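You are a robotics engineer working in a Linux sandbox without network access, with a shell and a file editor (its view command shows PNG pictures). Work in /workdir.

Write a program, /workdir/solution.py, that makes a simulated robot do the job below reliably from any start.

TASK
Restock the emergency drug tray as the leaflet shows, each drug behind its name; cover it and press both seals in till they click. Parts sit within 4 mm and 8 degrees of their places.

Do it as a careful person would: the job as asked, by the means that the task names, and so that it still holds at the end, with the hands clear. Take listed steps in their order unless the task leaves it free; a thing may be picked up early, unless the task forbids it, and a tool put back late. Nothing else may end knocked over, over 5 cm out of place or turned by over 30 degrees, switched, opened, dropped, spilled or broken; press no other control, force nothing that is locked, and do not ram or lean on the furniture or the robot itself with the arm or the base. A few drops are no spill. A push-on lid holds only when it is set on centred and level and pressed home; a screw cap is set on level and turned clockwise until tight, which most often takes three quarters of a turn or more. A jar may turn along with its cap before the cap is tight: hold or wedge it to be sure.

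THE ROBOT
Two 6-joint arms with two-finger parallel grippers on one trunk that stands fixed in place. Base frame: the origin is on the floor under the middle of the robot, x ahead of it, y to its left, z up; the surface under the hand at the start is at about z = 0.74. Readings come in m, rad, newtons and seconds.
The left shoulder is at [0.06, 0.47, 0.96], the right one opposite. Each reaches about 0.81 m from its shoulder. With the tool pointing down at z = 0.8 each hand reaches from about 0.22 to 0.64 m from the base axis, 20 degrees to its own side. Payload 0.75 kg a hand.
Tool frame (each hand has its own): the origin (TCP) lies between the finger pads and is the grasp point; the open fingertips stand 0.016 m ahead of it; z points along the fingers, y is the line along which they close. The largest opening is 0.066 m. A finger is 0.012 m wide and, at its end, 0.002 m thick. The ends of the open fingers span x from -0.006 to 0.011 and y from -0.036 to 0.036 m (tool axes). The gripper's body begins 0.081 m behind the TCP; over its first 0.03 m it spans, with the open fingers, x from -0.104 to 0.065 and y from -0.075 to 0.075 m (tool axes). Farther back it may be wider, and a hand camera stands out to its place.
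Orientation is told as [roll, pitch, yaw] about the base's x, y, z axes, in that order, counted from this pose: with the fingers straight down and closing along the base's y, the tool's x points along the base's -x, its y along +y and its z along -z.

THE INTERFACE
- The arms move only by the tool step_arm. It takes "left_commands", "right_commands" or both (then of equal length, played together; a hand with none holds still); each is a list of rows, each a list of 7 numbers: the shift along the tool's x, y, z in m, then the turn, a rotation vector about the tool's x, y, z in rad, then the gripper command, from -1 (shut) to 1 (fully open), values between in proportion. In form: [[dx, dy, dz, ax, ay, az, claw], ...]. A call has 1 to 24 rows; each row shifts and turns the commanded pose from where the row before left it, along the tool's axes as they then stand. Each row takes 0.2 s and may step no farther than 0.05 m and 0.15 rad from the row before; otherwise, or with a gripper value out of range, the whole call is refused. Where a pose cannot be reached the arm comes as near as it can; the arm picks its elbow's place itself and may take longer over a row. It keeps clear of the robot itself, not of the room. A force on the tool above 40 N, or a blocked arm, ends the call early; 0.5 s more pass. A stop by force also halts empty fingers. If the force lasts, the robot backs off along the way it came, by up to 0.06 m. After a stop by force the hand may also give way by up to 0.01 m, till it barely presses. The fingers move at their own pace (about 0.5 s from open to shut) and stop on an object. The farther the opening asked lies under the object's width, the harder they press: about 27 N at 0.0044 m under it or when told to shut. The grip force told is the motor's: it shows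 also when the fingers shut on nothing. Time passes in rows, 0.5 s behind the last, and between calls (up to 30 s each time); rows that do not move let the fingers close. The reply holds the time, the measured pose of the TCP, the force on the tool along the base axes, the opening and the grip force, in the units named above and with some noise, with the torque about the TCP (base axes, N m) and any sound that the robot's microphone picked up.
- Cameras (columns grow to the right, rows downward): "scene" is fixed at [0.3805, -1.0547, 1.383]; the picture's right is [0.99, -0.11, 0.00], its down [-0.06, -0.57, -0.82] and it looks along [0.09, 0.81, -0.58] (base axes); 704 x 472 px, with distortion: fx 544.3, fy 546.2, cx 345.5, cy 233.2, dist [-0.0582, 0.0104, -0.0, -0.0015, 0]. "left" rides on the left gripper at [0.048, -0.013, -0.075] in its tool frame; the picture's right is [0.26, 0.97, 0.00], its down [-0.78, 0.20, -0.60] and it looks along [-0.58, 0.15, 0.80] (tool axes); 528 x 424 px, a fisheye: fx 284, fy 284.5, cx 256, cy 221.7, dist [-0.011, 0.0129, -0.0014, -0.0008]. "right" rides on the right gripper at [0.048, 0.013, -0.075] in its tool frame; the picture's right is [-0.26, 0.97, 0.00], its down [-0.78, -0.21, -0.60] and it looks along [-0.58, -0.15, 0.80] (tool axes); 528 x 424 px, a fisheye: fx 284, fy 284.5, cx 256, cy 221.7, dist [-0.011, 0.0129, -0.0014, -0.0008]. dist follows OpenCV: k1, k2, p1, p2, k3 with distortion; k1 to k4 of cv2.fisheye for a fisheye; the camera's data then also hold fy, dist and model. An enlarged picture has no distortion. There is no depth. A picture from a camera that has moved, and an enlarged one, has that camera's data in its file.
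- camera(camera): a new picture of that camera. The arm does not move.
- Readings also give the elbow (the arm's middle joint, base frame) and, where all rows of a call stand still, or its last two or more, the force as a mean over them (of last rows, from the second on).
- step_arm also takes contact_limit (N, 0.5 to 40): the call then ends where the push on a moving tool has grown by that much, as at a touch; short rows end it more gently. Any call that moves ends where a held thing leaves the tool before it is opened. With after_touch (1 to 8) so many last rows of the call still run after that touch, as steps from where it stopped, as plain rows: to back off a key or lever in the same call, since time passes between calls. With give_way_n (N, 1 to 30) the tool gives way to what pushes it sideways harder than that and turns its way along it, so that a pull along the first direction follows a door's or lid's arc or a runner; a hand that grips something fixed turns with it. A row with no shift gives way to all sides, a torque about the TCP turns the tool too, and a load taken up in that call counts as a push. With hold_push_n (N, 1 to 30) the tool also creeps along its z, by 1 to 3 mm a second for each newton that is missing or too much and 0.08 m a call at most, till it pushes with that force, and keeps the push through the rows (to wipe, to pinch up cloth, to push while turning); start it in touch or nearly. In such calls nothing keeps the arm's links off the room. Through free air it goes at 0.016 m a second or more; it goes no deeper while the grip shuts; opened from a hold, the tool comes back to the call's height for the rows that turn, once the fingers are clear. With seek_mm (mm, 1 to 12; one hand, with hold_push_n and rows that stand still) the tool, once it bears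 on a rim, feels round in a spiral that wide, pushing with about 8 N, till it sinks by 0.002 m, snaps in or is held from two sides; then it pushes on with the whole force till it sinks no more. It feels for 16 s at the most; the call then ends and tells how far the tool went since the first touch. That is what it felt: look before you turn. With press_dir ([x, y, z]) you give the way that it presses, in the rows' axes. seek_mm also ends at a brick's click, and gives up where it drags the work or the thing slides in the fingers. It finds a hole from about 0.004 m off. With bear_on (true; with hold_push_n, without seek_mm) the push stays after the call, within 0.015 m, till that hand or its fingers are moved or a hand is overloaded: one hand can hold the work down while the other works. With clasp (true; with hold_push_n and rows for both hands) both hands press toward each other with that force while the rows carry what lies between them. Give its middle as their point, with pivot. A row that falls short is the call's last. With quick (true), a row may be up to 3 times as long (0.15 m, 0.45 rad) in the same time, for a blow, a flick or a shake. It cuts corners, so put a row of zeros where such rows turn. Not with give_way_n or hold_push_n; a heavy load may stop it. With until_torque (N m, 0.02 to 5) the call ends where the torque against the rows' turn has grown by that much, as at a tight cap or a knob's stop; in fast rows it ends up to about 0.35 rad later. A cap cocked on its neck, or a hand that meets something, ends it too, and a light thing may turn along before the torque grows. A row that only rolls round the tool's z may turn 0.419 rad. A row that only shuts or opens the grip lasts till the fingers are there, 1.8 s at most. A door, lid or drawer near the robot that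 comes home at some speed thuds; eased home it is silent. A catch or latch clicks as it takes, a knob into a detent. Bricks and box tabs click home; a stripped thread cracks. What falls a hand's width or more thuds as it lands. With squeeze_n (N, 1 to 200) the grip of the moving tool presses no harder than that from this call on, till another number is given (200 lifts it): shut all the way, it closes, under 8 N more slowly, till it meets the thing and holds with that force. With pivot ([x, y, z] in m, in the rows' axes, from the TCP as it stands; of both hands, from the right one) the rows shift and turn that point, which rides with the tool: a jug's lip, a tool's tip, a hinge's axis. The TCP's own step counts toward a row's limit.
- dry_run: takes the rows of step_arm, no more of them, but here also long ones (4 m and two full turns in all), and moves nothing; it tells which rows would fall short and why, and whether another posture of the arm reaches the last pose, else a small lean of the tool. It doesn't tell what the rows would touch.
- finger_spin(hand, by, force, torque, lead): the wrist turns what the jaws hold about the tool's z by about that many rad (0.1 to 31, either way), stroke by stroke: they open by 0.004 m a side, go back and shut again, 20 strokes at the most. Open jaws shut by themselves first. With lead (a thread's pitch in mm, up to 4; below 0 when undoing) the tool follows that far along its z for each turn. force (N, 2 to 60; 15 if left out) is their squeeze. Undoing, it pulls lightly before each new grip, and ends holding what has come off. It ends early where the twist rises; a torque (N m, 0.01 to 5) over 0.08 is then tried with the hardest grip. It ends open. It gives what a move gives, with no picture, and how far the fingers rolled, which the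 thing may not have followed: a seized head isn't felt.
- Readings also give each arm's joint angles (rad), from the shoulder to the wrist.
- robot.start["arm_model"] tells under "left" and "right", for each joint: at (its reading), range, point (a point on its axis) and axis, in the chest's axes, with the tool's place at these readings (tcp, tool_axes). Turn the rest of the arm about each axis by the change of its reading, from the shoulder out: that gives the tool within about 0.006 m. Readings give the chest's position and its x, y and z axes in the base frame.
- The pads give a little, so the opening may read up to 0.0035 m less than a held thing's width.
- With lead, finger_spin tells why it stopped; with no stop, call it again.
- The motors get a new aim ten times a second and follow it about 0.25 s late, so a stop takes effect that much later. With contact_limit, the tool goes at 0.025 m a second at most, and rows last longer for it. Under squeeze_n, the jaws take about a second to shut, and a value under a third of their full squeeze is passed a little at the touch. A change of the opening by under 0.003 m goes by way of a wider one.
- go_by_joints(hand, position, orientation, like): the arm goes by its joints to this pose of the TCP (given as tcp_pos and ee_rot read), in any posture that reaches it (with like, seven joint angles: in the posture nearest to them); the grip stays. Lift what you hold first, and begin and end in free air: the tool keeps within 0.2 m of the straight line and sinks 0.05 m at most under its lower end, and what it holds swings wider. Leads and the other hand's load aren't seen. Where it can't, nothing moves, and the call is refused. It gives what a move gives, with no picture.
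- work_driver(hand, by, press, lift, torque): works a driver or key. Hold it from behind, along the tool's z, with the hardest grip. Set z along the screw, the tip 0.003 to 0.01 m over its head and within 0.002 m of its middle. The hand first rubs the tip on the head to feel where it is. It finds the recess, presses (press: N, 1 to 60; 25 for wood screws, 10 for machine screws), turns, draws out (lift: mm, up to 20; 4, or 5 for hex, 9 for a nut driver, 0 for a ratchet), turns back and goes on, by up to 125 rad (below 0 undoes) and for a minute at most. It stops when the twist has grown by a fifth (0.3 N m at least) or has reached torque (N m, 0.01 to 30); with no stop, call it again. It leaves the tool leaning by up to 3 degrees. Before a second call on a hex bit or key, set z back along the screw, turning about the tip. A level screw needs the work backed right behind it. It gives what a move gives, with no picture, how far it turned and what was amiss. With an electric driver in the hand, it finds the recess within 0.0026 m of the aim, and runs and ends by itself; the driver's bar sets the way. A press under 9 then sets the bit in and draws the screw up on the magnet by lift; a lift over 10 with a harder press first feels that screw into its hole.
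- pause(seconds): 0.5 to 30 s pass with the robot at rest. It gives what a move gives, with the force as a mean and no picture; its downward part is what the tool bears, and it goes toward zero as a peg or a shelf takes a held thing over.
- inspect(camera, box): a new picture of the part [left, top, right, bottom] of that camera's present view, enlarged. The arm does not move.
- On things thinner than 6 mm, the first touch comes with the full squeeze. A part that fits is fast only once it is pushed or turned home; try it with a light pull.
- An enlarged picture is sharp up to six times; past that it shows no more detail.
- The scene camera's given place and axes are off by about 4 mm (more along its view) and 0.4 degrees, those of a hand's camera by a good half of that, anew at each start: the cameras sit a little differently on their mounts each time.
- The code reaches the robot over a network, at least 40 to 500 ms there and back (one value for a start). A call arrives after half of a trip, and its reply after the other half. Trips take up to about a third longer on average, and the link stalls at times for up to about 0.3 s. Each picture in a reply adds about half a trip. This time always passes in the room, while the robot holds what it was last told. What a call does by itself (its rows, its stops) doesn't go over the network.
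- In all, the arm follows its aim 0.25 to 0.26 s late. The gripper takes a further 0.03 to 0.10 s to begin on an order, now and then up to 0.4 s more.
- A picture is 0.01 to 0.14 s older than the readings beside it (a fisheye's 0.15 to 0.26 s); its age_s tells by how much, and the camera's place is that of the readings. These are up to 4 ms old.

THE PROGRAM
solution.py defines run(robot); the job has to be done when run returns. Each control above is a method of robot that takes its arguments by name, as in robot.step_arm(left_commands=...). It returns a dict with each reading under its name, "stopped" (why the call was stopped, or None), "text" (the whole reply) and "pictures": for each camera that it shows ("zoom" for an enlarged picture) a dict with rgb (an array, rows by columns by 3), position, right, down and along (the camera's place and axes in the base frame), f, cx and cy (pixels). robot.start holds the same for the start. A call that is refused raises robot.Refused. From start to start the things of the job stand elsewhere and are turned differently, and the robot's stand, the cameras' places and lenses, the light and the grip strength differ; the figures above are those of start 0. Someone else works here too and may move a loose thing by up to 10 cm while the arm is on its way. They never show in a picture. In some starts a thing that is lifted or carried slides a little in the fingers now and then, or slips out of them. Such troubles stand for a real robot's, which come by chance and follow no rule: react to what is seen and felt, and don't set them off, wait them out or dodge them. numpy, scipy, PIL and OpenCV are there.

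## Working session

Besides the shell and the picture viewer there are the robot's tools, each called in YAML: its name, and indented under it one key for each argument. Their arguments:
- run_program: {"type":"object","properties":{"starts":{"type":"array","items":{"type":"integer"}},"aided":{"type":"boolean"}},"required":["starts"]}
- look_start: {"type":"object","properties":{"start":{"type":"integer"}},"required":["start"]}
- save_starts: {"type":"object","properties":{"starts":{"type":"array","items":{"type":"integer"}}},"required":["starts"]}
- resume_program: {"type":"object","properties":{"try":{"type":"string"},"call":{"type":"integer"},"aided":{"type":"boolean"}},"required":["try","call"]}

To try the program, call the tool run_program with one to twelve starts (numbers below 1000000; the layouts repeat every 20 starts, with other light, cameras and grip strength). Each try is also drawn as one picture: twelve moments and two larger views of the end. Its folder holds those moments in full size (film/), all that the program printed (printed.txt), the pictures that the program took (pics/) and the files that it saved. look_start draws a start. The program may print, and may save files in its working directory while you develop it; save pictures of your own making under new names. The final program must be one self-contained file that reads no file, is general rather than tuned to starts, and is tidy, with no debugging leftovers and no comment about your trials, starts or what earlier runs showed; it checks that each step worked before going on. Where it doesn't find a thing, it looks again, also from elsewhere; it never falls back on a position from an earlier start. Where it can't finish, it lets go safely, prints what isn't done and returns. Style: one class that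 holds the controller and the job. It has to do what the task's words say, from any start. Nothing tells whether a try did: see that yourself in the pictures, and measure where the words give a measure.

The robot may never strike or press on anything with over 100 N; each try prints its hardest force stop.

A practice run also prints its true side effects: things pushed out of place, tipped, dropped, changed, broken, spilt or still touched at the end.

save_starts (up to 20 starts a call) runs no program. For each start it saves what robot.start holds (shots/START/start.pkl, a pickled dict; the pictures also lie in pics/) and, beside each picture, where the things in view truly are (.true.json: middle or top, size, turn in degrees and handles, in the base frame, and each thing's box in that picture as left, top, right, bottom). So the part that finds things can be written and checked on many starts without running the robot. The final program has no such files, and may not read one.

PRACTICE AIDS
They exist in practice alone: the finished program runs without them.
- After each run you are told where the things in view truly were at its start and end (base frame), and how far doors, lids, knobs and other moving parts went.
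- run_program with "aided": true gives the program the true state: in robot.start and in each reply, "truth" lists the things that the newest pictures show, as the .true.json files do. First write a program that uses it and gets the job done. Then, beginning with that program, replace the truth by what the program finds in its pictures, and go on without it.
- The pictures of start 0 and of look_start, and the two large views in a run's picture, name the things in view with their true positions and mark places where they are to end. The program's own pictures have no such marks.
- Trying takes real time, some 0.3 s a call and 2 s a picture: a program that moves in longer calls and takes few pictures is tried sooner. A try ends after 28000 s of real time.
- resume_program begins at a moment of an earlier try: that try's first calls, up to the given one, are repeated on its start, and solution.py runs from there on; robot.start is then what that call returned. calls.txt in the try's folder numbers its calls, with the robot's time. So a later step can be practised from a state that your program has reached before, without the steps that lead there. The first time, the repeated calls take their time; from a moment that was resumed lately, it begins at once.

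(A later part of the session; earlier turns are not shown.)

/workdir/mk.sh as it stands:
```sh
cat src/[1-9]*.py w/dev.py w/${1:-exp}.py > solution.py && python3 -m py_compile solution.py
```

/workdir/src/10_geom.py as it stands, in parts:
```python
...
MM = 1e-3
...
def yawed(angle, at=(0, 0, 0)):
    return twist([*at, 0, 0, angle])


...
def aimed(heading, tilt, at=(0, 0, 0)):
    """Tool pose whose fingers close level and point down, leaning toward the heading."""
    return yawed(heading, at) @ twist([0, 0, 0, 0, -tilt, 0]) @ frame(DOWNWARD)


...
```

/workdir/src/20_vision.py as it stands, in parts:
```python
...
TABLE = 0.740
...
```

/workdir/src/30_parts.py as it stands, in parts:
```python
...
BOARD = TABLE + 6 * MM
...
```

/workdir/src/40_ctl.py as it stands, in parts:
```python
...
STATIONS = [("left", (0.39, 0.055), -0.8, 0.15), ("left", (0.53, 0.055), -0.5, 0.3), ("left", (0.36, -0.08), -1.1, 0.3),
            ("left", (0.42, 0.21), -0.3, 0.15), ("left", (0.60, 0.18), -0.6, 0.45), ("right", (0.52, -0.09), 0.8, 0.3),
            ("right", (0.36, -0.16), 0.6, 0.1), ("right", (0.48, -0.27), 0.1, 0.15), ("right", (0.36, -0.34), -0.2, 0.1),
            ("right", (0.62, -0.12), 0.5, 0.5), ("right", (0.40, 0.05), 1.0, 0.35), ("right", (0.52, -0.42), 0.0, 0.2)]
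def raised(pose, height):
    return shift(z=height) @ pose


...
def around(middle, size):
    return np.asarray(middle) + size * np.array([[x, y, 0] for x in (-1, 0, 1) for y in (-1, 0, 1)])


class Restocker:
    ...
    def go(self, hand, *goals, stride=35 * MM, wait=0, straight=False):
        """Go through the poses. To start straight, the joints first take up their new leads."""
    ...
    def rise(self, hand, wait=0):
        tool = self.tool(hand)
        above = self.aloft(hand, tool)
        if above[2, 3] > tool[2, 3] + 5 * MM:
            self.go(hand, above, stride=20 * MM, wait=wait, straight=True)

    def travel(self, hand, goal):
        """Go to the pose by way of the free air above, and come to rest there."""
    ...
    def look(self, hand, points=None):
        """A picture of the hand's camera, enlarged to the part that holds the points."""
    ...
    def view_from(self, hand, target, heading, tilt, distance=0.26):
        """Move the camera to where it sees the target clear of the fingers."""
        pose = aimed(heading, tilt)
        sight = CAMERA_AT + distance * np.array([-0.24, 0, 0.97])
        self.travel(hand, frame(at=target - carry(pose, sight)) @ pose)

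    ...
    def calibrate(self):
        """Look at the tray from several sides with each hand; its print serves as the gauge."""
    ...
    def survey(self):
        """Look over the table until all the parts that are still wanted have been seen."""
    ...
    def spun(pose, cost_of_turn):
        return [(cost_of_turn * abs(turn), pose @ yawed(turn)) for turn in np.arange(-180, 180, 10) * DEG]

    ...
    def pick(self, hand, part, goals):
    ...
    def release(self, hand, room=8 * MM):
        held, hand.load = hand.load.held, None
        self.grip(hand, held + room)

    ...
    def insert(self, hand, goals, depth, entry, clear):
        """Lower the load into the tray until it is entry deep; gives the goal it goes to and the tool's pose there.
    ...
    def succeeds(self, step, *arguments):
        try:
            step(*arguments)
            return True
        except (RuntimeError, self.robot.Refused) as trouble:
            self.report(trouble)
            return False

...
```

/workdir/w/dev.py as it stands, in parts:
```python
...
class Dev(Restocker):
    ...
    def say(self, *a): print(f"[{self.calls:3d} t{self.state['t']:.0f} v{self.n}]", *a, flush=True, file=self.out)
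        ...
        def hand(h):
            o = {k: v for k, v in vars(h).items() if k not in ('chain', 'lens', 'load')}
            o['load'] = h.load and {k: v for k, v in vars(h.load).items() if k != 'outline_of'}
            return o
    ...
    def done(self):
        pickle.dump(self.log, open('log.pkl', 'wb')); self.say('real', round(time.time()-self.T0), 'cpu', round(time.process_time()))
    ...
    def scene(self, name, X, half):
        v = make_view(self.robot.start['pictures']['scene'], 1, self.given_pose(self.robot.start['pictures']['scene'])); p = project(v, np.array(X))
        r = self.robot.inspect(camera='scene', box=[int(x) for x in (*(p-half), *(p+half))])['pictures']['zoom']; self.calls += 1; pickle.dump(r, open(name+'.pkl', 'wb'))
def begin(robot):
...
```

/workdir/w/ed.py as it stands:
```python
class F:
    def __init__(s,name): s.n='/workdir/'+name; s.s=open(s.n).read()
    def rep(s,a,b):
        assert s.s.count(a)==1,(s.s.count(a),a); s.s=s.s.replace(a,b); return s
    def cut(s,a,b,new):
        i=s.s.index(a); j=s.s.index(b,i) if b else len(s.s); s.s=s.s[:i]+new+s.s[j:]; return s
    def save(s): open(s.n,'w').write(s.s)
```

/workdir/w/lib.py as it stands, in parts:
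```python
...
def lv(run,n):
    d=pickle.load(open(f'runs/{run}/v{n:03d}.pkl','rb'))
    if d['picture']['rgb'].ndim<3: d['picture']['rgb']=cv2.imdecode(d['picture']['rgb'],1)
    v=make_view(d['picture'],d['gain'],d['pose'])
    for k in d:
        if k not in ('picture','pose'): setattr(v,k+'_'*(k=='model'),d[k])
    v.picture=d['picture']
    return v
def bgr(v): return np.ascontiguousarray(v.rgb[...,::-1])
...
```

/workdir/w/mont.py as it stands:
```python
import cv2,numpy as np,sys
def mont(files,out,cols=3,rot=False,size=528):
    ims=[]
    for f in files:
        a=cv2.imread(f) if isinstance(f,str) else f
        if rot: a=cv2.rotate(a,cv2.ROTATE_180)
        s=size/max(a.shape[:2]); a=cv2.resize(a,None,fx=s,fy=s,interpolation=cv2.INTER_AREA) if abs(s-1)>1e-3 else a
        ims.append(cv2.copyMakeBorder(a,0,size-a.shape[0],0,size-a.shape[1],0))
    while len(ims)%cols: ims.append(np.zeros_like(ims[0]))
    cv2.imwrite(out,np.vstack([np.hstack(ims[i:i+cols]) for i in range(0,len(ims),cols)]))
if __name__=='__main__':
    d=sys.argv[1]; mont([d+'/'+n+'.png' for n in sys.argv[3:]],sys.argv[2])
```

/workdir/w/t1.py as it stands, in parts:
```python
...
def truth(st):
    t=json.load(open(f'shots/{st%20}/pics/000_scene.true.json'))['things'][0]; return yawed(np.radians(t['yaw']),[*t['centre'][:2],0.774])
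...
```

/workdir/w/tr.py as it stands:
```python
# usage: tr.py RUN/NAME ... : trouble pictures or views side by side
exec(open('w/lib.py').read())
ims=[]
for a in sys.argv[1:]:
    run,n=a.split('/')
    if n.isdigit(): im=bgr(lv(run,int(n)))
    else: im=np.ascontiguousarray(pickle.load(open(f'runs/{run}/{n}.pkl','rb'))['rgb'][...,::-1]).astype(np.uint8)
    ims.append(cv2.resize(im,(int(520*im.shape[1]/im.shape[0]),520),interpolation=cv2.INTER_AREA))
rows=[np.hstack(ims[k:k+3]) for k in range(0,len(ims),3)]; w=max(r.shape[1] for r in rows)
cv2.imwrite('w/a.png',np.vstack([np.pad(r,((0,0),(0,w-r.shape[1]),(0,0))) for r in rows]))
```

View /workdir/w/a.png

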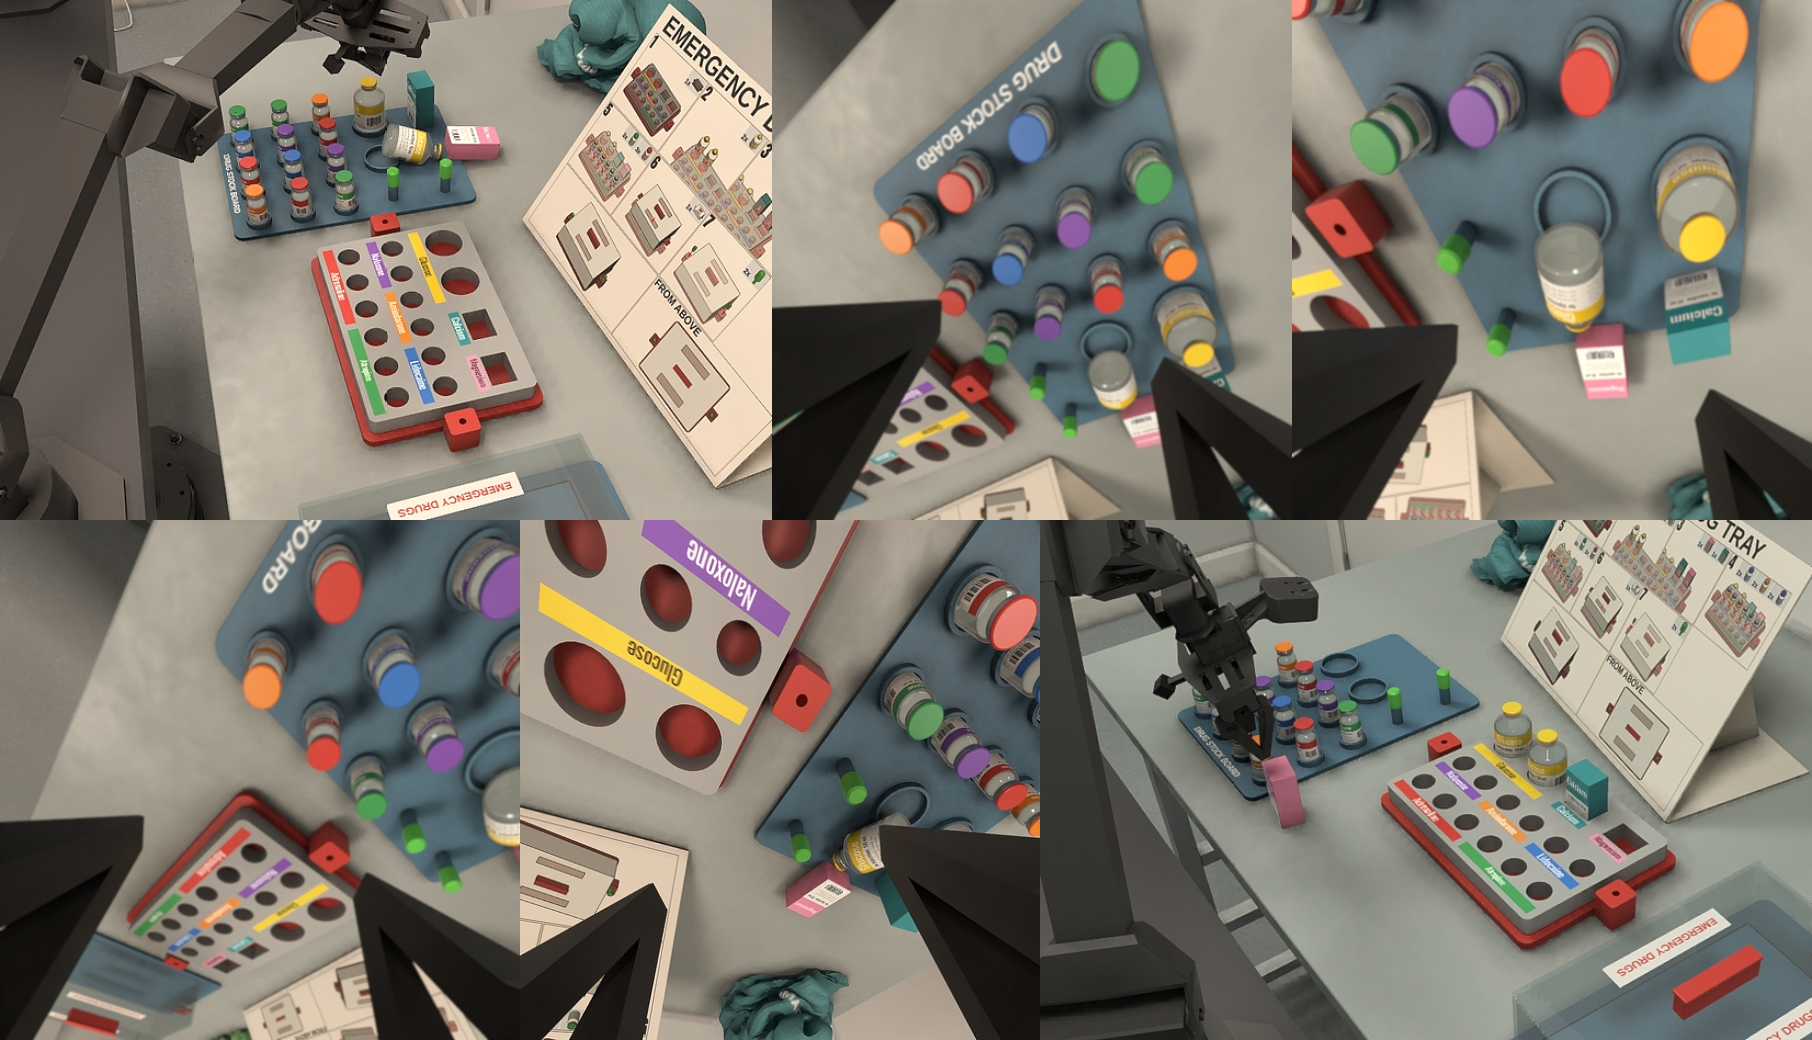

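```bash
cd /workdir && python3 - <<'E'
exec(open('w/lib.py').read())
v=lv('018_start44',15)
for k,t in (v.truth.items() if isinstance(v.truth,dict) else [('',v.truth)]):
    print(k,type(t)); 
    for x in (t if isinstance(t,list) else [t]):
        if 'gluc' in str(x) or 'calc' in str(x): print(x)
print(v.rgb.shape,v.focal,v.model)
ims=[cv2.resize(bgr(lv('018_start44',n)),None,fx=1.3,fy=1.3) for n in (12,15)]
print([i.shape for i in ims])
h=min(i.shape[0] for i in ims)
cv2.imwrite('w/a.png',np.hstack([i[:h] for i in ims]))
E
```

```text
 <class 'list'>
{'name': 'glucose vial', 'centre': [0.503, 0.127, 0.782], 'size': [0.042, 0.042, 0.073], 'yaw': -98.0, 'tilt': 0, 'foot_top_z': [0.746, 0.819]}
{'name': 'calcium carton', 'centre': [0.573, 0.125, 0.779], 'size': [0.038, 0.026, 0.066], 'yaw': -85.0, 'tilt': 0, 'foot_top_z': [0.746, 0.812]}
{'name': 'glucose vial', 'centre': [0.542, 0.044, 0.77], 'size': [0.042, 0.042, 0.073], 'yaw': -115.0, 'tilt': 109, 'foot_top_z': [0.731, 0.81]}
(528, 528, 3) [388. 388.] None
[(686, 686, 3), (686, 686, 3)]
```

View /workdir/w/a.png

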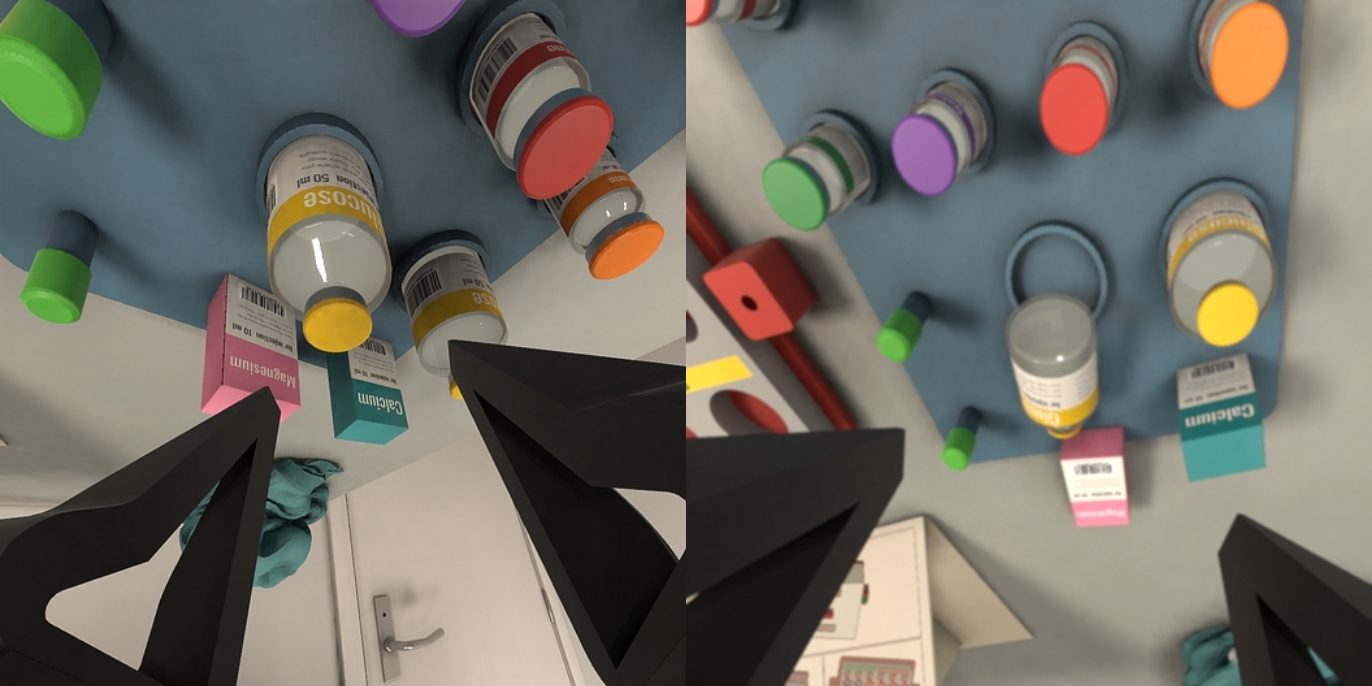

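```bash
cd /workdir && cat > w/exp5.py <<'E'
def run(robot):
    d = begin(robot)
    try:
        d.calibrate(); d.survey()
        R, L = d.right, d.left
        # leaflet
        for k, y in enumerate((-0.12, -0.3)):
            d.travel(R, aimed(0.1 - 0.0*k, 0.45, [0.56, y, 0.95]))
            d.look(R); d.look(R, around([0.73, y, 0.87], 0.05))
        P = lambda n: [p for p in d.loose if p.name == n]
        def lay(name, k, hand, turn, tilt, pitch, heading, at, spin=0):
            part = P(name)[k]
            d.pick(hand, part, d.spun(yawed(-np.pi/2, [*at, TABLE]), 0.01))
            d.rise(hand)
            tool = aimed(heading, pitch, [*at, 0.86]) ; d.travel(hand, tool)
            low = (d.tool(hand) @ hand.hold)[2, 3]
            d.go(hand, raised(d.tool(hand), BOARD + spin - low), wait=1)
            d.release(hand, 15*MM); d.rise(hand)
        lay('glucose', 0, R, 0, 0, -0.25, 0.6, (0.34, -0.11), 0.035)
        lay('magnesium', 0, L, 0, 0, 0.0, -0.6, (0.47, 0.22), 0.03)
        lay('calcium', 0, L, 0, 0, 0.0, 0.9, (0.36, 0.24), 0.03)
        lay('lidocaine', 0, L, 0, 0, 0.9, -0.9, (0.52, 0.06), 0.03)
        lay('adrenaline', 0, R, 0, 0, 0.9, -0.3, (0.47, -0.26), 0.06)
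        lay('atropine', 0, R, 0, 0, 0.9, 0.5, (0.33, -0.38), 0.02)
        lay('seal', 0, R, 0, 0, 0.6, 0.8, (0.57, -0.09), 0.04)
        d.say('laid'); d.scene('tr1', [.47, -.1, .76], 150)
        for side, (x, y), heading, tilt in STATIONS:
            d.view_from(d.hands[side], np.array([x, y, BOARD + 40 * MM]), heading, tilt, 0.27)
            d.look(d.hands[side], around([x, y, BOARD + 40 * MM], 0.1))
    except Exception: traceback.print_exc(file=d.out)
    finally: d.done()
E
sh mk.sh exp5
```

```text
(no output)
```

run_program:
  starts: [1,7]
  aided: true

```text
start 1: the program ran to its end; ended at 189 s after 109 calls; force stops 0; side effects: crash vial3 is still touched; picture: runs/020_start1/film.png
truly, at the start (base frame, m): emergency drug tray middle [0.475, -0.274, 0.757], turned -87.0 degrees; adrenaline vial middle [0.383, -0.026, 0.772], turned -115.0 degrees; adrenaline vial middle [0.328, 0.028, 0.772], turned -78.0 degrees; adrenaline vial middle [0.438, 0.082, 0.772], turned -91.0 degrees; atropine vial middle [0.383, 0.136, 0.772], turned -104.0 degrees; atropine vial middle [0.438, -0.026, 0.772], turned -67.0 degrees; atropine vial middle [0.328, 0.136, 0.772], turned -80.0 degrees; naloxone vial middle [0.383, 0.082, 0.772], turned -93.0 degrees; naloxone vial middle [0.438, 0.028, 0.772], turned -106.0 degrees; amiodarone vial middle [0.328, -0.026, 0.772], turned -69.0 degrees; amiodarone vial middle [0.438, 0.136, 0.772], turned -82.0 degrees; lidocaine vial middle [0.328, 0.082, 0.772], turned -95.0 degrees; lidocaine vial middle [0.383, 0.028, 0.772], turned -108.0 degrees; glucose vial middle [0.503, 0.127, 0.782], turned -98.0 degrees; calcium carton middle [0.573, 0.125, 0.779], turned -85.0 degrees; glucose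 vial middle [0.503, 0.052, 0.782], turned -78.0 degrees
truly, at the end (base frame, m): emergency drug tray middle [0.475, -0.274, 0.757], turned -87.0 degrees; adrenaline vial middle [0.383, -0.026, 0.772], turned -115.0 degrees; adrenaline vial middle [0.467, -0.259, 0.786], turned -104.0 degrees; adrenaline vial middle [0.438, 0.082, 0.772], turned -91.0 degrees; atropine vial middle [0.339, -0.376, 0.864], turned -156.0 degrees; atropine vial middle [0.438, -0.026, 0.772], turned -67.0 degrees; atropine vial middle [0.328, 0.136, 0.772], turned -80.0 degrees; naloxone vial middle [0.383, 0.082, 0.772], turned -93.0 degrees; naloxone vial middle [0.438, 0.028, 0.772], turned -106.0 degrees; amiodarone vial middle [0.328, -0.026, 0.772], turned -69.0 degrees; amiodarone vial middle [0.438, 0.136, 0.772], turned -82.0 degrees; lidocaine vial middle [0.761, 0.188, 0.752], turned 26.0 degrees; lidocaine vial middle [0.383, 0.028, 0.772], turned -108.0 degrees; glucose vial middle [0.503, 0.127, 0.782], turned -98.0 degrees; calcium carton middle [0.349, 0.22, 0.773], turned -32.0 degrees; glucose vial middle [0.357, -0.1, 0.761], turned -55.0 degrees

start 7: the program ran to its end; ended at 206 s after 107 calls; force stops 0; side effects: crash vial3 is still touched; picture: runs/020_start7/film.png
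truly, at the start (base frame, m): emergency drug tray middle [0.464, -0.252, 0.757], turned -88.0 degrees; adrenaline vial middle [0.383, -0.026, 0.772], turned -115.0 degrees; adrenaline vial middle [0.328, 0.028, 0.772], turned -78.0 degrees; adrenaline vial middle [0.438, 0.082, 0.772], turned -91.0 degrees; atropine vial middle [0.383, 0.136, 0.772], turned -104.0 degrees; atropine vial middle [0.438, -0.026, 0.772], turned -67.0 degrees; atropine vial middle [0.328, 0.136, 0.772], turned -80.0 degrees; naloxone vial middle [0.383, 0.082, 0.772], turned -93.0 degrees; naloxone vial middle [0.438, 0.028, 0.772], turned -106.0 degrees; amiodarone vial middle [0.328, -0.026, 0.772], turned -69.0 degrees; amiodarone vial middle [0.438, 0.136, 0.772], turned -82.0 degrees; lidocaine vial middle [0.328, 0.082, 0.772], turned -95.0 degrees; lidocaine vial middle [0.383, 0.028, 0.772], turned -108.0 degrees; glucose vial middle [0.503, 0.127, 0.782], turned -98.0 degrees; calcium carton middle [0.573, 0.125, 0.779], turned -85.0 degrees; glucose vial middle [0.503, 0.052, 0.782], turned -78.0 degrees
truly, at the end (base frame, m): emergency drug tray middle [0.464, -0.252, 0.757], turned -88.0 degrees; adrenaline vial middle [0.383, -0.03, 0.772], turned -115.0 degrees; adrenaline vial middle [0.288, -0.379, 0.752], turned -10.0 degrees; adrenaline vial middle [0.437, 0.078, 0.772], turned -91.0 degrees; atropine vial middle [0.323, -0.379, 0.863], turned -156.0 degrees; atropine vial middle [0.438, -0.03, 0.772], turned -67.0 degrees; atropine vial middle [0.327, 0.132, 0.772], turned -80.0 degrees; naloxone vial middle [0.382, 0.078, 0.772], turned -93.0 degrees; naloxone vial middle [0.438, 0.024, 0.772], turned -106.0 degrees; amiodarone vial middle [0.328, -0.03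, 0.772], turned -69.0 degrees; amiodarone vial middle [0.437, 0.132, 0.772], turned -82.0 degrees; lidocaine vial middle [0.495, 0.053, 0.76], turned -150.0 degrees; lidocaine vial middle [0.383, 0.024, 0.772], turned -108.0 degrees; glucose vial middle [0.501, 0.124, 0.782], turned -97.0 degrees; calcium carton middle [0.372, 0.249, 0.753], turned -40.0 degrees; glucose vial middle [0.348, -0.106, 0.761], turned -57.0 degrees
```

```bash
cd /workdir && for s in 1 7; do grep -vE "home|glide" runs/020_start$s/out.txt | tail -n +13 | cut -c1-200; ls runs/020_start$s | grep -c '^v'; done; python3 - <<'E'
exec(open('w/lib.py').read())
ims=[cv2.resize(bgr(lv('020_start1',n)),None,fx=1.4,fy=1.4,interpolation=cv2.INTER_CUBIC) for n in (13,15)]
h=min(i.shape[0] for i in ims)
cv2.imwrite('w/a.png',np.hstack([i[:h] for i in ims]))
E
```

```text
[ 22 t35 v11] survey gluc[499, 53, 745] gluc[500, 128, 744] magn[569, 52, 746] nalo[380, 81, 742] nalo[435, 26, 739] amio[434, 137, 747] amio[325, -27, 744] lido[325, 80, 739] lido[380, 27, 743] adre[
[ 37 t60 v16] seize right glucose [501.   51.8 745.4] tilt 0.52 head 0.88 gap 40.8 moved [ 0.3  0.3 -0.1]
[ 51 t85 v17] seize left magnesium [568.7  52.5 746.2] tilt 0.52 head -0.07 gap 36.8 moved [-0.2  0.1 -1.4]
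[ 64 t105 v18] seize left calcium [568.3 127.  746.1] tilt 0.3 head 0.09 gap 36.8 moved [ 0.4 -0.3 -0.3]
[ 77 t128 v19] seize left lidocaine [324.8  81.9 745.3] tilt 0.3 head -1.04 gap 22.5 moved [-0.8  0.1 -0.7]
[ 93 t158 v20] seize right adrenaline [325.7  26.9 745.7] tilt 0.23 head 0.88 gap 22.5 moved [-0.1 -0.4 -0.5]
[106 t182 v21] seize right atropine [381.1 135.1 744.8] tilt 0.53 head 1.4 gap 22.7 moved [-0.3 -0.1 -0.5]
Traceback (most recent call last):
  File "solution.py", line 1596, in run
    lay('atropine', 0, R, 0, 0, 0.9, 0.5, (0.33, -0.38), 0.02)
    ~~~^^^^^^^^^^^^^^^^^^^^^^^^^^^^^^^^^^^^^^^^^^^^^^^^^^^^^^^
  File "solution.py", line 1589, in lay
    d.go(hand, raised(d.tool(hand), BOARD + spin - low), wait=1)
    ~~~~^^^^^^^^^^^^^^^^^^^^^^^^^^^^^^^^^^^^^^^^^^^^^^^^^^^^^^^^
  File "solution.py", line 762, in go
    before, angles = angles, self.angles_for(hand, goal)
                             ~~~~~~~~~~~~~~~^^^^^^^^^^^^
  File "solution.py", line 716, in angles_for
    raise RuntimeError(f"the {hand.side} hand cannot reach {goal[:3, 3].round(2)}")
RuntimeError: the right hand cannot reach [ 0.33 -0.38  0.81]
[109 t189 v21] real 283 cpu 19
21
[ 22 t42 v11] survey gluc[510, 61, 745] gluc[509, 136, 745] magn[580, 61, 746] nalo[390, 90, 745] nalo[447, 34, 739] amio[444, 144, 748] amio[337, -20, 744] lido[336, 89, 742] lido[392, 35, 743] adre[
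[ 37 t69 v16] seize right glucose [509.7  62.1 746.1] tilt 0.6 head 0.87 gap 40.7 moved [ 0.2  0.1 -0.1]
[ 52 t97 v17] seize left magnesium [579.5  60.5 746. ] tilt 0.52 head -0.06 gap 36.8 moved [ 0.1  0.3 -0.5]
[ 65 t119 v18] seize left calcium [578.4 133.7 745.7] tilt 0.37 head 0.1 gap 36.6 moved [ 0.1  0.1 -0.3]
[ 78 t145 v19] seize left lidocaine [335.5  88.8 745.2] tilt 0.29 head -1.05 gap 22.4 moved [ 0.4  0.5 -0.6]
[ 92 t173 v20] seize right adrenaline [334.3  35.7 746.9] tilt 0.3 head 1.05 gap 22.1 moved [ 0.4  0.2 -0.4]
[104 t198 v21] seize right atropine [388.2 144.4 746.5] tilt 0.6 head 1.39 gap 22.5 moved [-0.  -0.1 -0.2]
Traceback (most recent call last):
  File "solution.py", line 1596, in run
    lay('atropine', 0, R, 0, 0, 0.9, 0.5, (0.33, -0.38), 0.02)
    ~~~^^^^^^^^^^^^^^^^^^^^^^^^^^^^^^^^^^^^^^^^^^^^^^^^^^^^^^^
  File "solution.py", line 1589, in lay
    d.go(hand, raised(d.tool(hand), BOARD + spin - low), wait=1)
    ~~~~^^^^^^^^^^^^^^^^^^^^^^^^^^^^^^^^^^^^^^^^^^^^^^^^^^^^^^^^
  File "solution.py", line 762, in go
    before, angles = angles, self.angles_for(hand, goal)
                             ~~~~~~~~~~~~~~~^^^^^^^^^^^^
  File "solution.py", line 716, in angles_for
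    raise RuntimeError(f"the {hand.side} hand cannot reach {goal[:3, 3].round(2)}")
RuntimeError: the right hand cannot reach [ 0.33 -0.38  0.81]
[107 t206 v21] real 304 cpu 19
21
```

View /workdir/w/a.png

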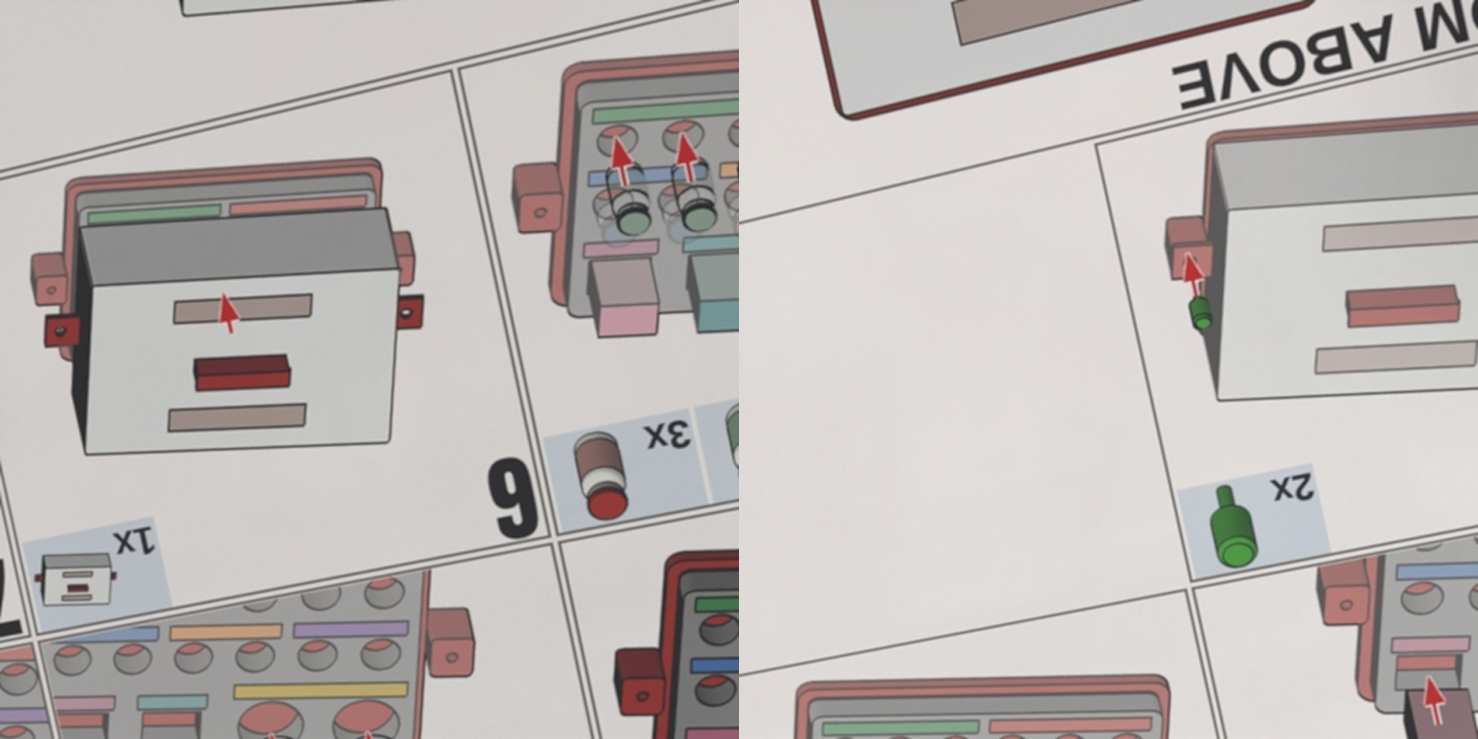

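```bash
cd /workdir
python3 - <<'E'
import sys; sys.path.insert(0,'w')
from ed import F
f=F('w/exp5.py')
f.cut("        # leaflet","        P = lambda","")
f.cut("        lay('glucose'","        d.say('laid')","""        j = int(robot.start['right_tcp_pos'][0]*1e4) % 3
        for a in [('glucose', 0, R, 0, 0, -0.25, 0.6 + 0.5*j, (0.34, -0.11), 0.02),
            ('magnesium', 0, L, 0, 0, -0.2, -0.6, (0.47, 0.22), 0.015),
            ('calcium', 0, L, 0, 0, 0.95, -0.9 - 0.3*j, (0.36, 0.24), 0.015),
            ('lidocaine', 0, L, 0, 0, 0.9, -0.9, (0.54, 0.06), 0.012),
            ('adrenaline', 0, R, 0, 0, 0.9, 0.3*j, (0.50, -0.26), 0.04),
            ('naloxone', 0, R, 0, 0, -0.3, 0.5, (0.33, -0.38), 0.005),
            ('seal', 0, R, 0, 0, 0.7, 0.8, (0.57, -0.09), 0.03)]:
            d.succeeds(lay, *a)
            for h in (R, L):
                if h.load: d.release(h)
""")
f.save()
E
sh mk.sh exp5
```

```text
(no output)
```

run_program:
  starts: [1,7,3,4]
  aided: true

```text
start 1: the program ran to its end; ended at 253 s after 147 calls; force stops 0; side effects: none; picture: runs/021_start1/film.png
truly, at the start (base frame, m): emergency drug tray middle [0.475, -0.274, 0.757], turned -87.0 degrees; adrenaline vial middle [0.383, -0.026, 0.772], turned -115.0 degrees; adrenaline vial middle [0.328, 0.028, 0.772], turned -78.0 degrees; adrenaline vial middle [0.438, 0.082, 0.772], turned -91.0 degrees; atropine vial middle [0.383, 0.136, 0.772], turned -104.0 degrees; atropine vial middle [0.438, -0.026, 0.772], turned -67.0 degrees; atropine vial middle [0.328, 0.136, 0.772], turned -80.0 degrees; naloxone vial middle [0.383, 0.082, 0.772], turned -93.0 degrees; naloxone vial middle [0.438, 0.028, 0.772], turned -106.0 degrees; amiodarone vial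 middle [0.328, -0.026, 0.772], turned -69.0 degrees; amiodarone vial middle [0.438, 0.136, 0.772], turned -82.0 degrees; lidocaine vial middle [0.328, 0.082, 0.772], turned -95.0 degrees; lidocaine vial middle [0.383, 0.028, 0.772], turned -108.0 degrees; glucose vial middle [0.503, 0.127, 0.782], turned -98.0 degrees; calcium carton middle [0.573, 0.125, 0.779], turned -85.0 degrees; glucose vial middle [0.503, 0.052, 0.782], turned -78.0 degrees
truly, at the end (base frame, m): emergency drug tray middle [0.475, -0.274, 0.757], turned -87.0 degrees; adrenaline vial middle [0.384, -0.026, 0.772], turned -115.0 degrees; adrenaline vial middle [0.486, -0.26, 0.786], turned -74.0 degrees; adrenaline vial middle [0.438, 0.083, 0.772], turned -91.0 degrees; atropine vial middle [0.383, 0.136, 0.772], turned -104.0 degrees; atropine vial middle [0.439, -0.025, 0.772], turned -67.0 degrees; atropine vial middle [0.328, 0.136, 0.772], turned -80.0 degrees; naloxone vial middle [0.336, -0.38, 0.752], turned -65.0 degrees; naloxone vial middle [0.439, 0.029, 0.772], turned -106.0 degrees; amiodarone vial middle [0.329, -0.026, 0.772], turned -69.0 degrees; amiodarone vial middle [0.438, 0.137, 0.772], turned -82.0 degrees; lidocaine vial middle [0.767, 0.205, 0.752], turned 16.0 degrees; lidocaine vial middle [0.384, 0.028, 0.772], turned -108.0 degrees; glucose vial middle [0.503, 0.128, 0.782], turned -98.0 degrees; calcium carton middle [0.348, 0.236, 0.753], turned -146.0 degrees; glucose vial middle [0.359, -0.108, 0.761], turned -30.0 degrees

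start 7: the program ran to its end; ended at 226 s after 120 calls; force stops 0; side effects: none; picture: runs/021_start7/film.png
truly, at the start (base frame, m): emergency drug tray middle [0.464, -0.252, 0.757], turned -88.0 degrees; adrenaline vial middle [0.383, -0.026, 0.772], turned -115.0 degrees; adrenaline vial middle [0.328, 0.028, 0.772], turned -78.0 degrees; adrenaline vial middle [0.438, 0.082, 0.772], turned -91.0 degrees; atropine vial middle [0.383, 0.136, 0.772], turned -104.0 degrees; atropine vial middle [0.438, -0.026, 0.772], turned -67.0 degrees; atropine vial middle [0.328, 0.136, 0.772], turned -80.0 degrees; naloxone vial middle [0.383, 0.082, 0.772], turned -93.0 degrees; naloxone vial middle [0.438, 0.028, 0.772], turned -106.0 degrees; amiodarone vial middle [0.328, -0.026, 0.772], turned -69.0 degrees; amiodarone vial middle [0.438, 0.136, 0.772], turned -82.0 degrees; lidocaine vial middle [0.328, 0.082, 0.772], turned -95.0 degrees; lidocaine vial middle [0.383, 0.028, 0.772], turned -108.0 degrees; glucose vial middle [0.503, 0.127, 0.782], turned -98.0 degrees; calcium carton middle [0.573, 0.125, 0.779], turned -85.0 degrees; glucose vial middle [0.503, 0.052, 0.782], turned -78.0 degrees
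truly, at the end (base frame, m): emergency drug tray middle [0.464, -0.252, 0.757], turned -88.0 degrees; adrenaline vial middle [0.383, -0.026, 0.772], turned -115.0 degrees; adrenaline vial middle [0.48, -0.28, 0.786], turned 86.0 degrees; adrenaline vial middle [0.438, 0.082, 0.772], turned -91.0 degrees; atropine vial middle [0.383, 0.136, 0.772], turned -104.0 degrees; atropine vial middle [0.438, -0.026, 0.772], turned -67.0 degrees; atropine vial middle [0.328, 0.136, 0.772], turned -80.0 degrees; naloxone vial middle [0.315, -0.386, 0.752], turned -66.0 degrees; naloxone vial middle [0.438, 0.028, 0.772], turned -106.0 degrees; amiodarone vial middle [0.328, -0.026, 0.772], turned -69.0 degrees; amiodarone vial middle [0.438, 0.136, 0.772], turned -82.0 degrees; lidocaine vial middle [0.328, 0.082, 0.772], turned -95.0 degrees; lidocaine vial middle [0.383, 0.028, 0.772], turned -108.0 degrees; glucose vial middle [0.503, 0.127, 0.782], turned -98.0 degrees; calcium carton middle [0.345, 0.244, 0.753], turned -142.0 degrees; glucose vial middle [0.503, 0.052, 0.782], turned -78.0 degrees
Trouble: there is no way to take the glucose
Trouble: there is no way to take the lidocaine

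start 3: the program ran to its end; ended at 277 s after 154 calls; force stops 0; side effects: crash vial6 broken; picture: runs/021_start3/film.png
truly, at the start (base frame, m): emergency drug tray middle [0.459, -0.256, 0.757], turned -94.0 degrees; adrenaline vial middle [0.383, -0.026, 0.772], turned -115.0 degrees; adrenaline vial middle [0.328, 0.028, 0.772], turned -78.0 degrees; adrenaline vial middle [0.438, 0.082, 0.772], turned -91.0 degrees; atropine vial middle [0.383, 0.136, 0.772], turned -104.0 degrees; atropine vial middle [0.438, -0.026, 0.772], turned -67.0 degrees; atropine vial middle [0.328, 0.136, 0.772], turned -80.0 degrees; naloxone vial middle [0.383, 0.082, 0.772], turned -93.0 degrees; naloxone vial middle [0.438, 0.028, 0.772], turned -106.0 degrees; amiodarone vial middle [0.328, -0.026, 0.772], turned -69.0 degrees; amiodarone vial middle [0.438, 0.136, 0.772], turned -82.0 degrees; lidocaine vial middle [0.328, 0.082, 0.772], turned -95.0 degrees; lidocaine vial middle [0.383, 0.028, 0.772], turned -108.0 degrees; glucose vial middle [0.503, 0.127, 0.782], turned -98.0 degrees; calcium carton middle [0.573, 0.125, 0.779], turned -85.0 degrees; glucose vial middle [0.503, 0.052, 0.782], turned -78.0 degrees
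truly, at the end (base frame, m): emergency drug tray middle [0.459, -0.256, 0.757], turned -94.0 degrees; adrenaline vial middle [0.383, -0.026, 0.772], turned -115.0 degrees; adrenaline vial middle [0.493, -0.274, 0.786], turned -50.0 degrees; adrenaline vial middle [0.438, 0.082, 0.772], turned -91.0 degrees; atropine vial middle [0.383, 0.136, 0.772], turned -104.0 degrees; atropine vial middle [0.438, -0.026, 0.772], turned -67.0 degrees; atropine vial middle [0.328, 0.136, 0.772], turned -80.0 degrees; naloxone vial middle [-7.472, 13.948, -60.02], turned -10.0 degrees; naloxone vial middle [0.438, 0.028, 0.772], turned -106.0 degrees; amiodarone vial middle [0.328, -0.026, 0.772], turned -69.0 degrees; amiodarone vial middle [0.438, 0.136, 0.772], turned -82.0 degrees; lidocaine vial middle [0.751, 0.202, 0.752], turned 26.0 degrees; lidocaine vial middle [0.383, 0.028, 0.772], turned -108.0 degrees; glucose vial middle [0.503, 0.127, 0.782], turned -98.0 degrees; calcium carton middle [0.352, 0.241, 0.753], turned -170.0 degrees; glucose vial middle [0.349, -0.104, 0.761], turned -2.0 degrees

start 4: the program ran to its end; ended at 307 s after 151 calls; force stops 0; side effects: none; picture: runs/021_start4/film.png
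truly, at the start (base frame, m): emergency drug tray middle [0.479, -0.244, 0.757], turned -88.0 degrees; adrenaline vial middle [0.383, -0.026, 0.772], turned -115.0 degrees; adrenaline vial middle [0.328, 0.028, 0.772], turned -78.0 degrees; adrenaline vial middle [0.438, 0.082, 0.772], turned -91.0 degrees; atropine vial middle [0.383, 0.136, 0.772], turned -104.0 degrees; atropine vial middle [0.438, -0.026, 0.772], turned -67.0 degrees; atropine vial middle [0.328, 0.136, 0.772], turned -80.0 degrees; naloxone vial middle [0.383, 0.082, 0.772], turned -93.0 degrees; naloxone vial middle [0.438, 0.028, 0.772], turned -106.0 degrees; amiodarone vial middle [0.328, -0.026, 0.772], turned -69.0 degrees; amiodarone vial middle [0.438, 0.136, 0.772], turned -82.0 degrees; lidocaine vial middle [0.328, 0.082, 0.772], turned -95.0 degrees; lidocaine vial middle [0.383, 0.028, 0.772], turned -108.0 degrees; glucose vial middle [0.503, 0.127, 0.782], turned -98.0 degrees; calcium carton middle [0.573, 0.125, 0.779], turned -85.0 degrees; glucose vial middle [0.503, 0.052, 0.782], turned -78.0 degrees
truly, at the end (base frame, m): emergency drug tray middle [0.479, -0.244, 0.757], turned -88.0 degrees; adrenaline vial middle [0.383, -0.026, 0.772], turned -115.0 degrees; adrenaline vial middle [0.498, -0.243, 0.786], turned -73.0 degrees; adrenaline vial middle [0.438, 0.083, 0.772], turned -91.0 degrees; atropine vial middle [0.383, 0.136, 0.772], turned -104.0 degrees; atropine vial middle [0.438, -0.025, 0.772], turned -67.0 degrees; atropine vial middle [0.328, 0.136, 0.772], turned -80.0 degrees; naloxone vial middle [0.336, -0.379, 0.752], turned -66.0 degrees; naloxone vial middle [0.438, 0.029, 0.772], turned -106.0 degrees; amiodarone vial middle [0.328, -0.026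, 0.772], turned -69.0 degrees; amiodarone vial middle [0.438, 0.137, 0.772], turned -82.0 degrees; lidocaine vial middle [0.539, 0.07, 0.758], turned -144.0 degrees; lidocaine vial middle [0.383, 0.028, 0.772], turned -108.0 degrees; glucose vial middle [0.503, 0.128, 0.782], turned -98.0 degrees; calcium carton middle [0.348, 0.237, 0.753], turned -143.0 degrees; glucose vial middle [0.361, -0.103, 0.761], turned -30.0 degrees
```

```bash
cd /workdir && for s in 1 7 3 4; do grep -E "TROUBLE|laid|real" runs/021_start$s/out.txt | cut -c1-150; done; python3 w/tr.py 021_start4/tr1 021_start4/19 021_start4/20 021_start4/21 021_start4/22 021_start4/23 021_start4/24 021_start4/26 021_start4/27
```

```text
[120 t216 v18] laid
[147 t253 v30] real 364 cpu 26
[ 22 t46 v11] TROUBLE there is no way to take the glucose | succeeds pick
[ 50 t98 v13] TROUBLE there is no way to take the lidocaine | succeeds pick
[ 93 t183 v16] laid
[120 t225 v28] real 315 cpu 24
[127 t238 v18] laid
[154 t276 v30] real 379 cpu 25
[124 t260 v18] laid
[151 t306 v30] real 406 cpu 26
```

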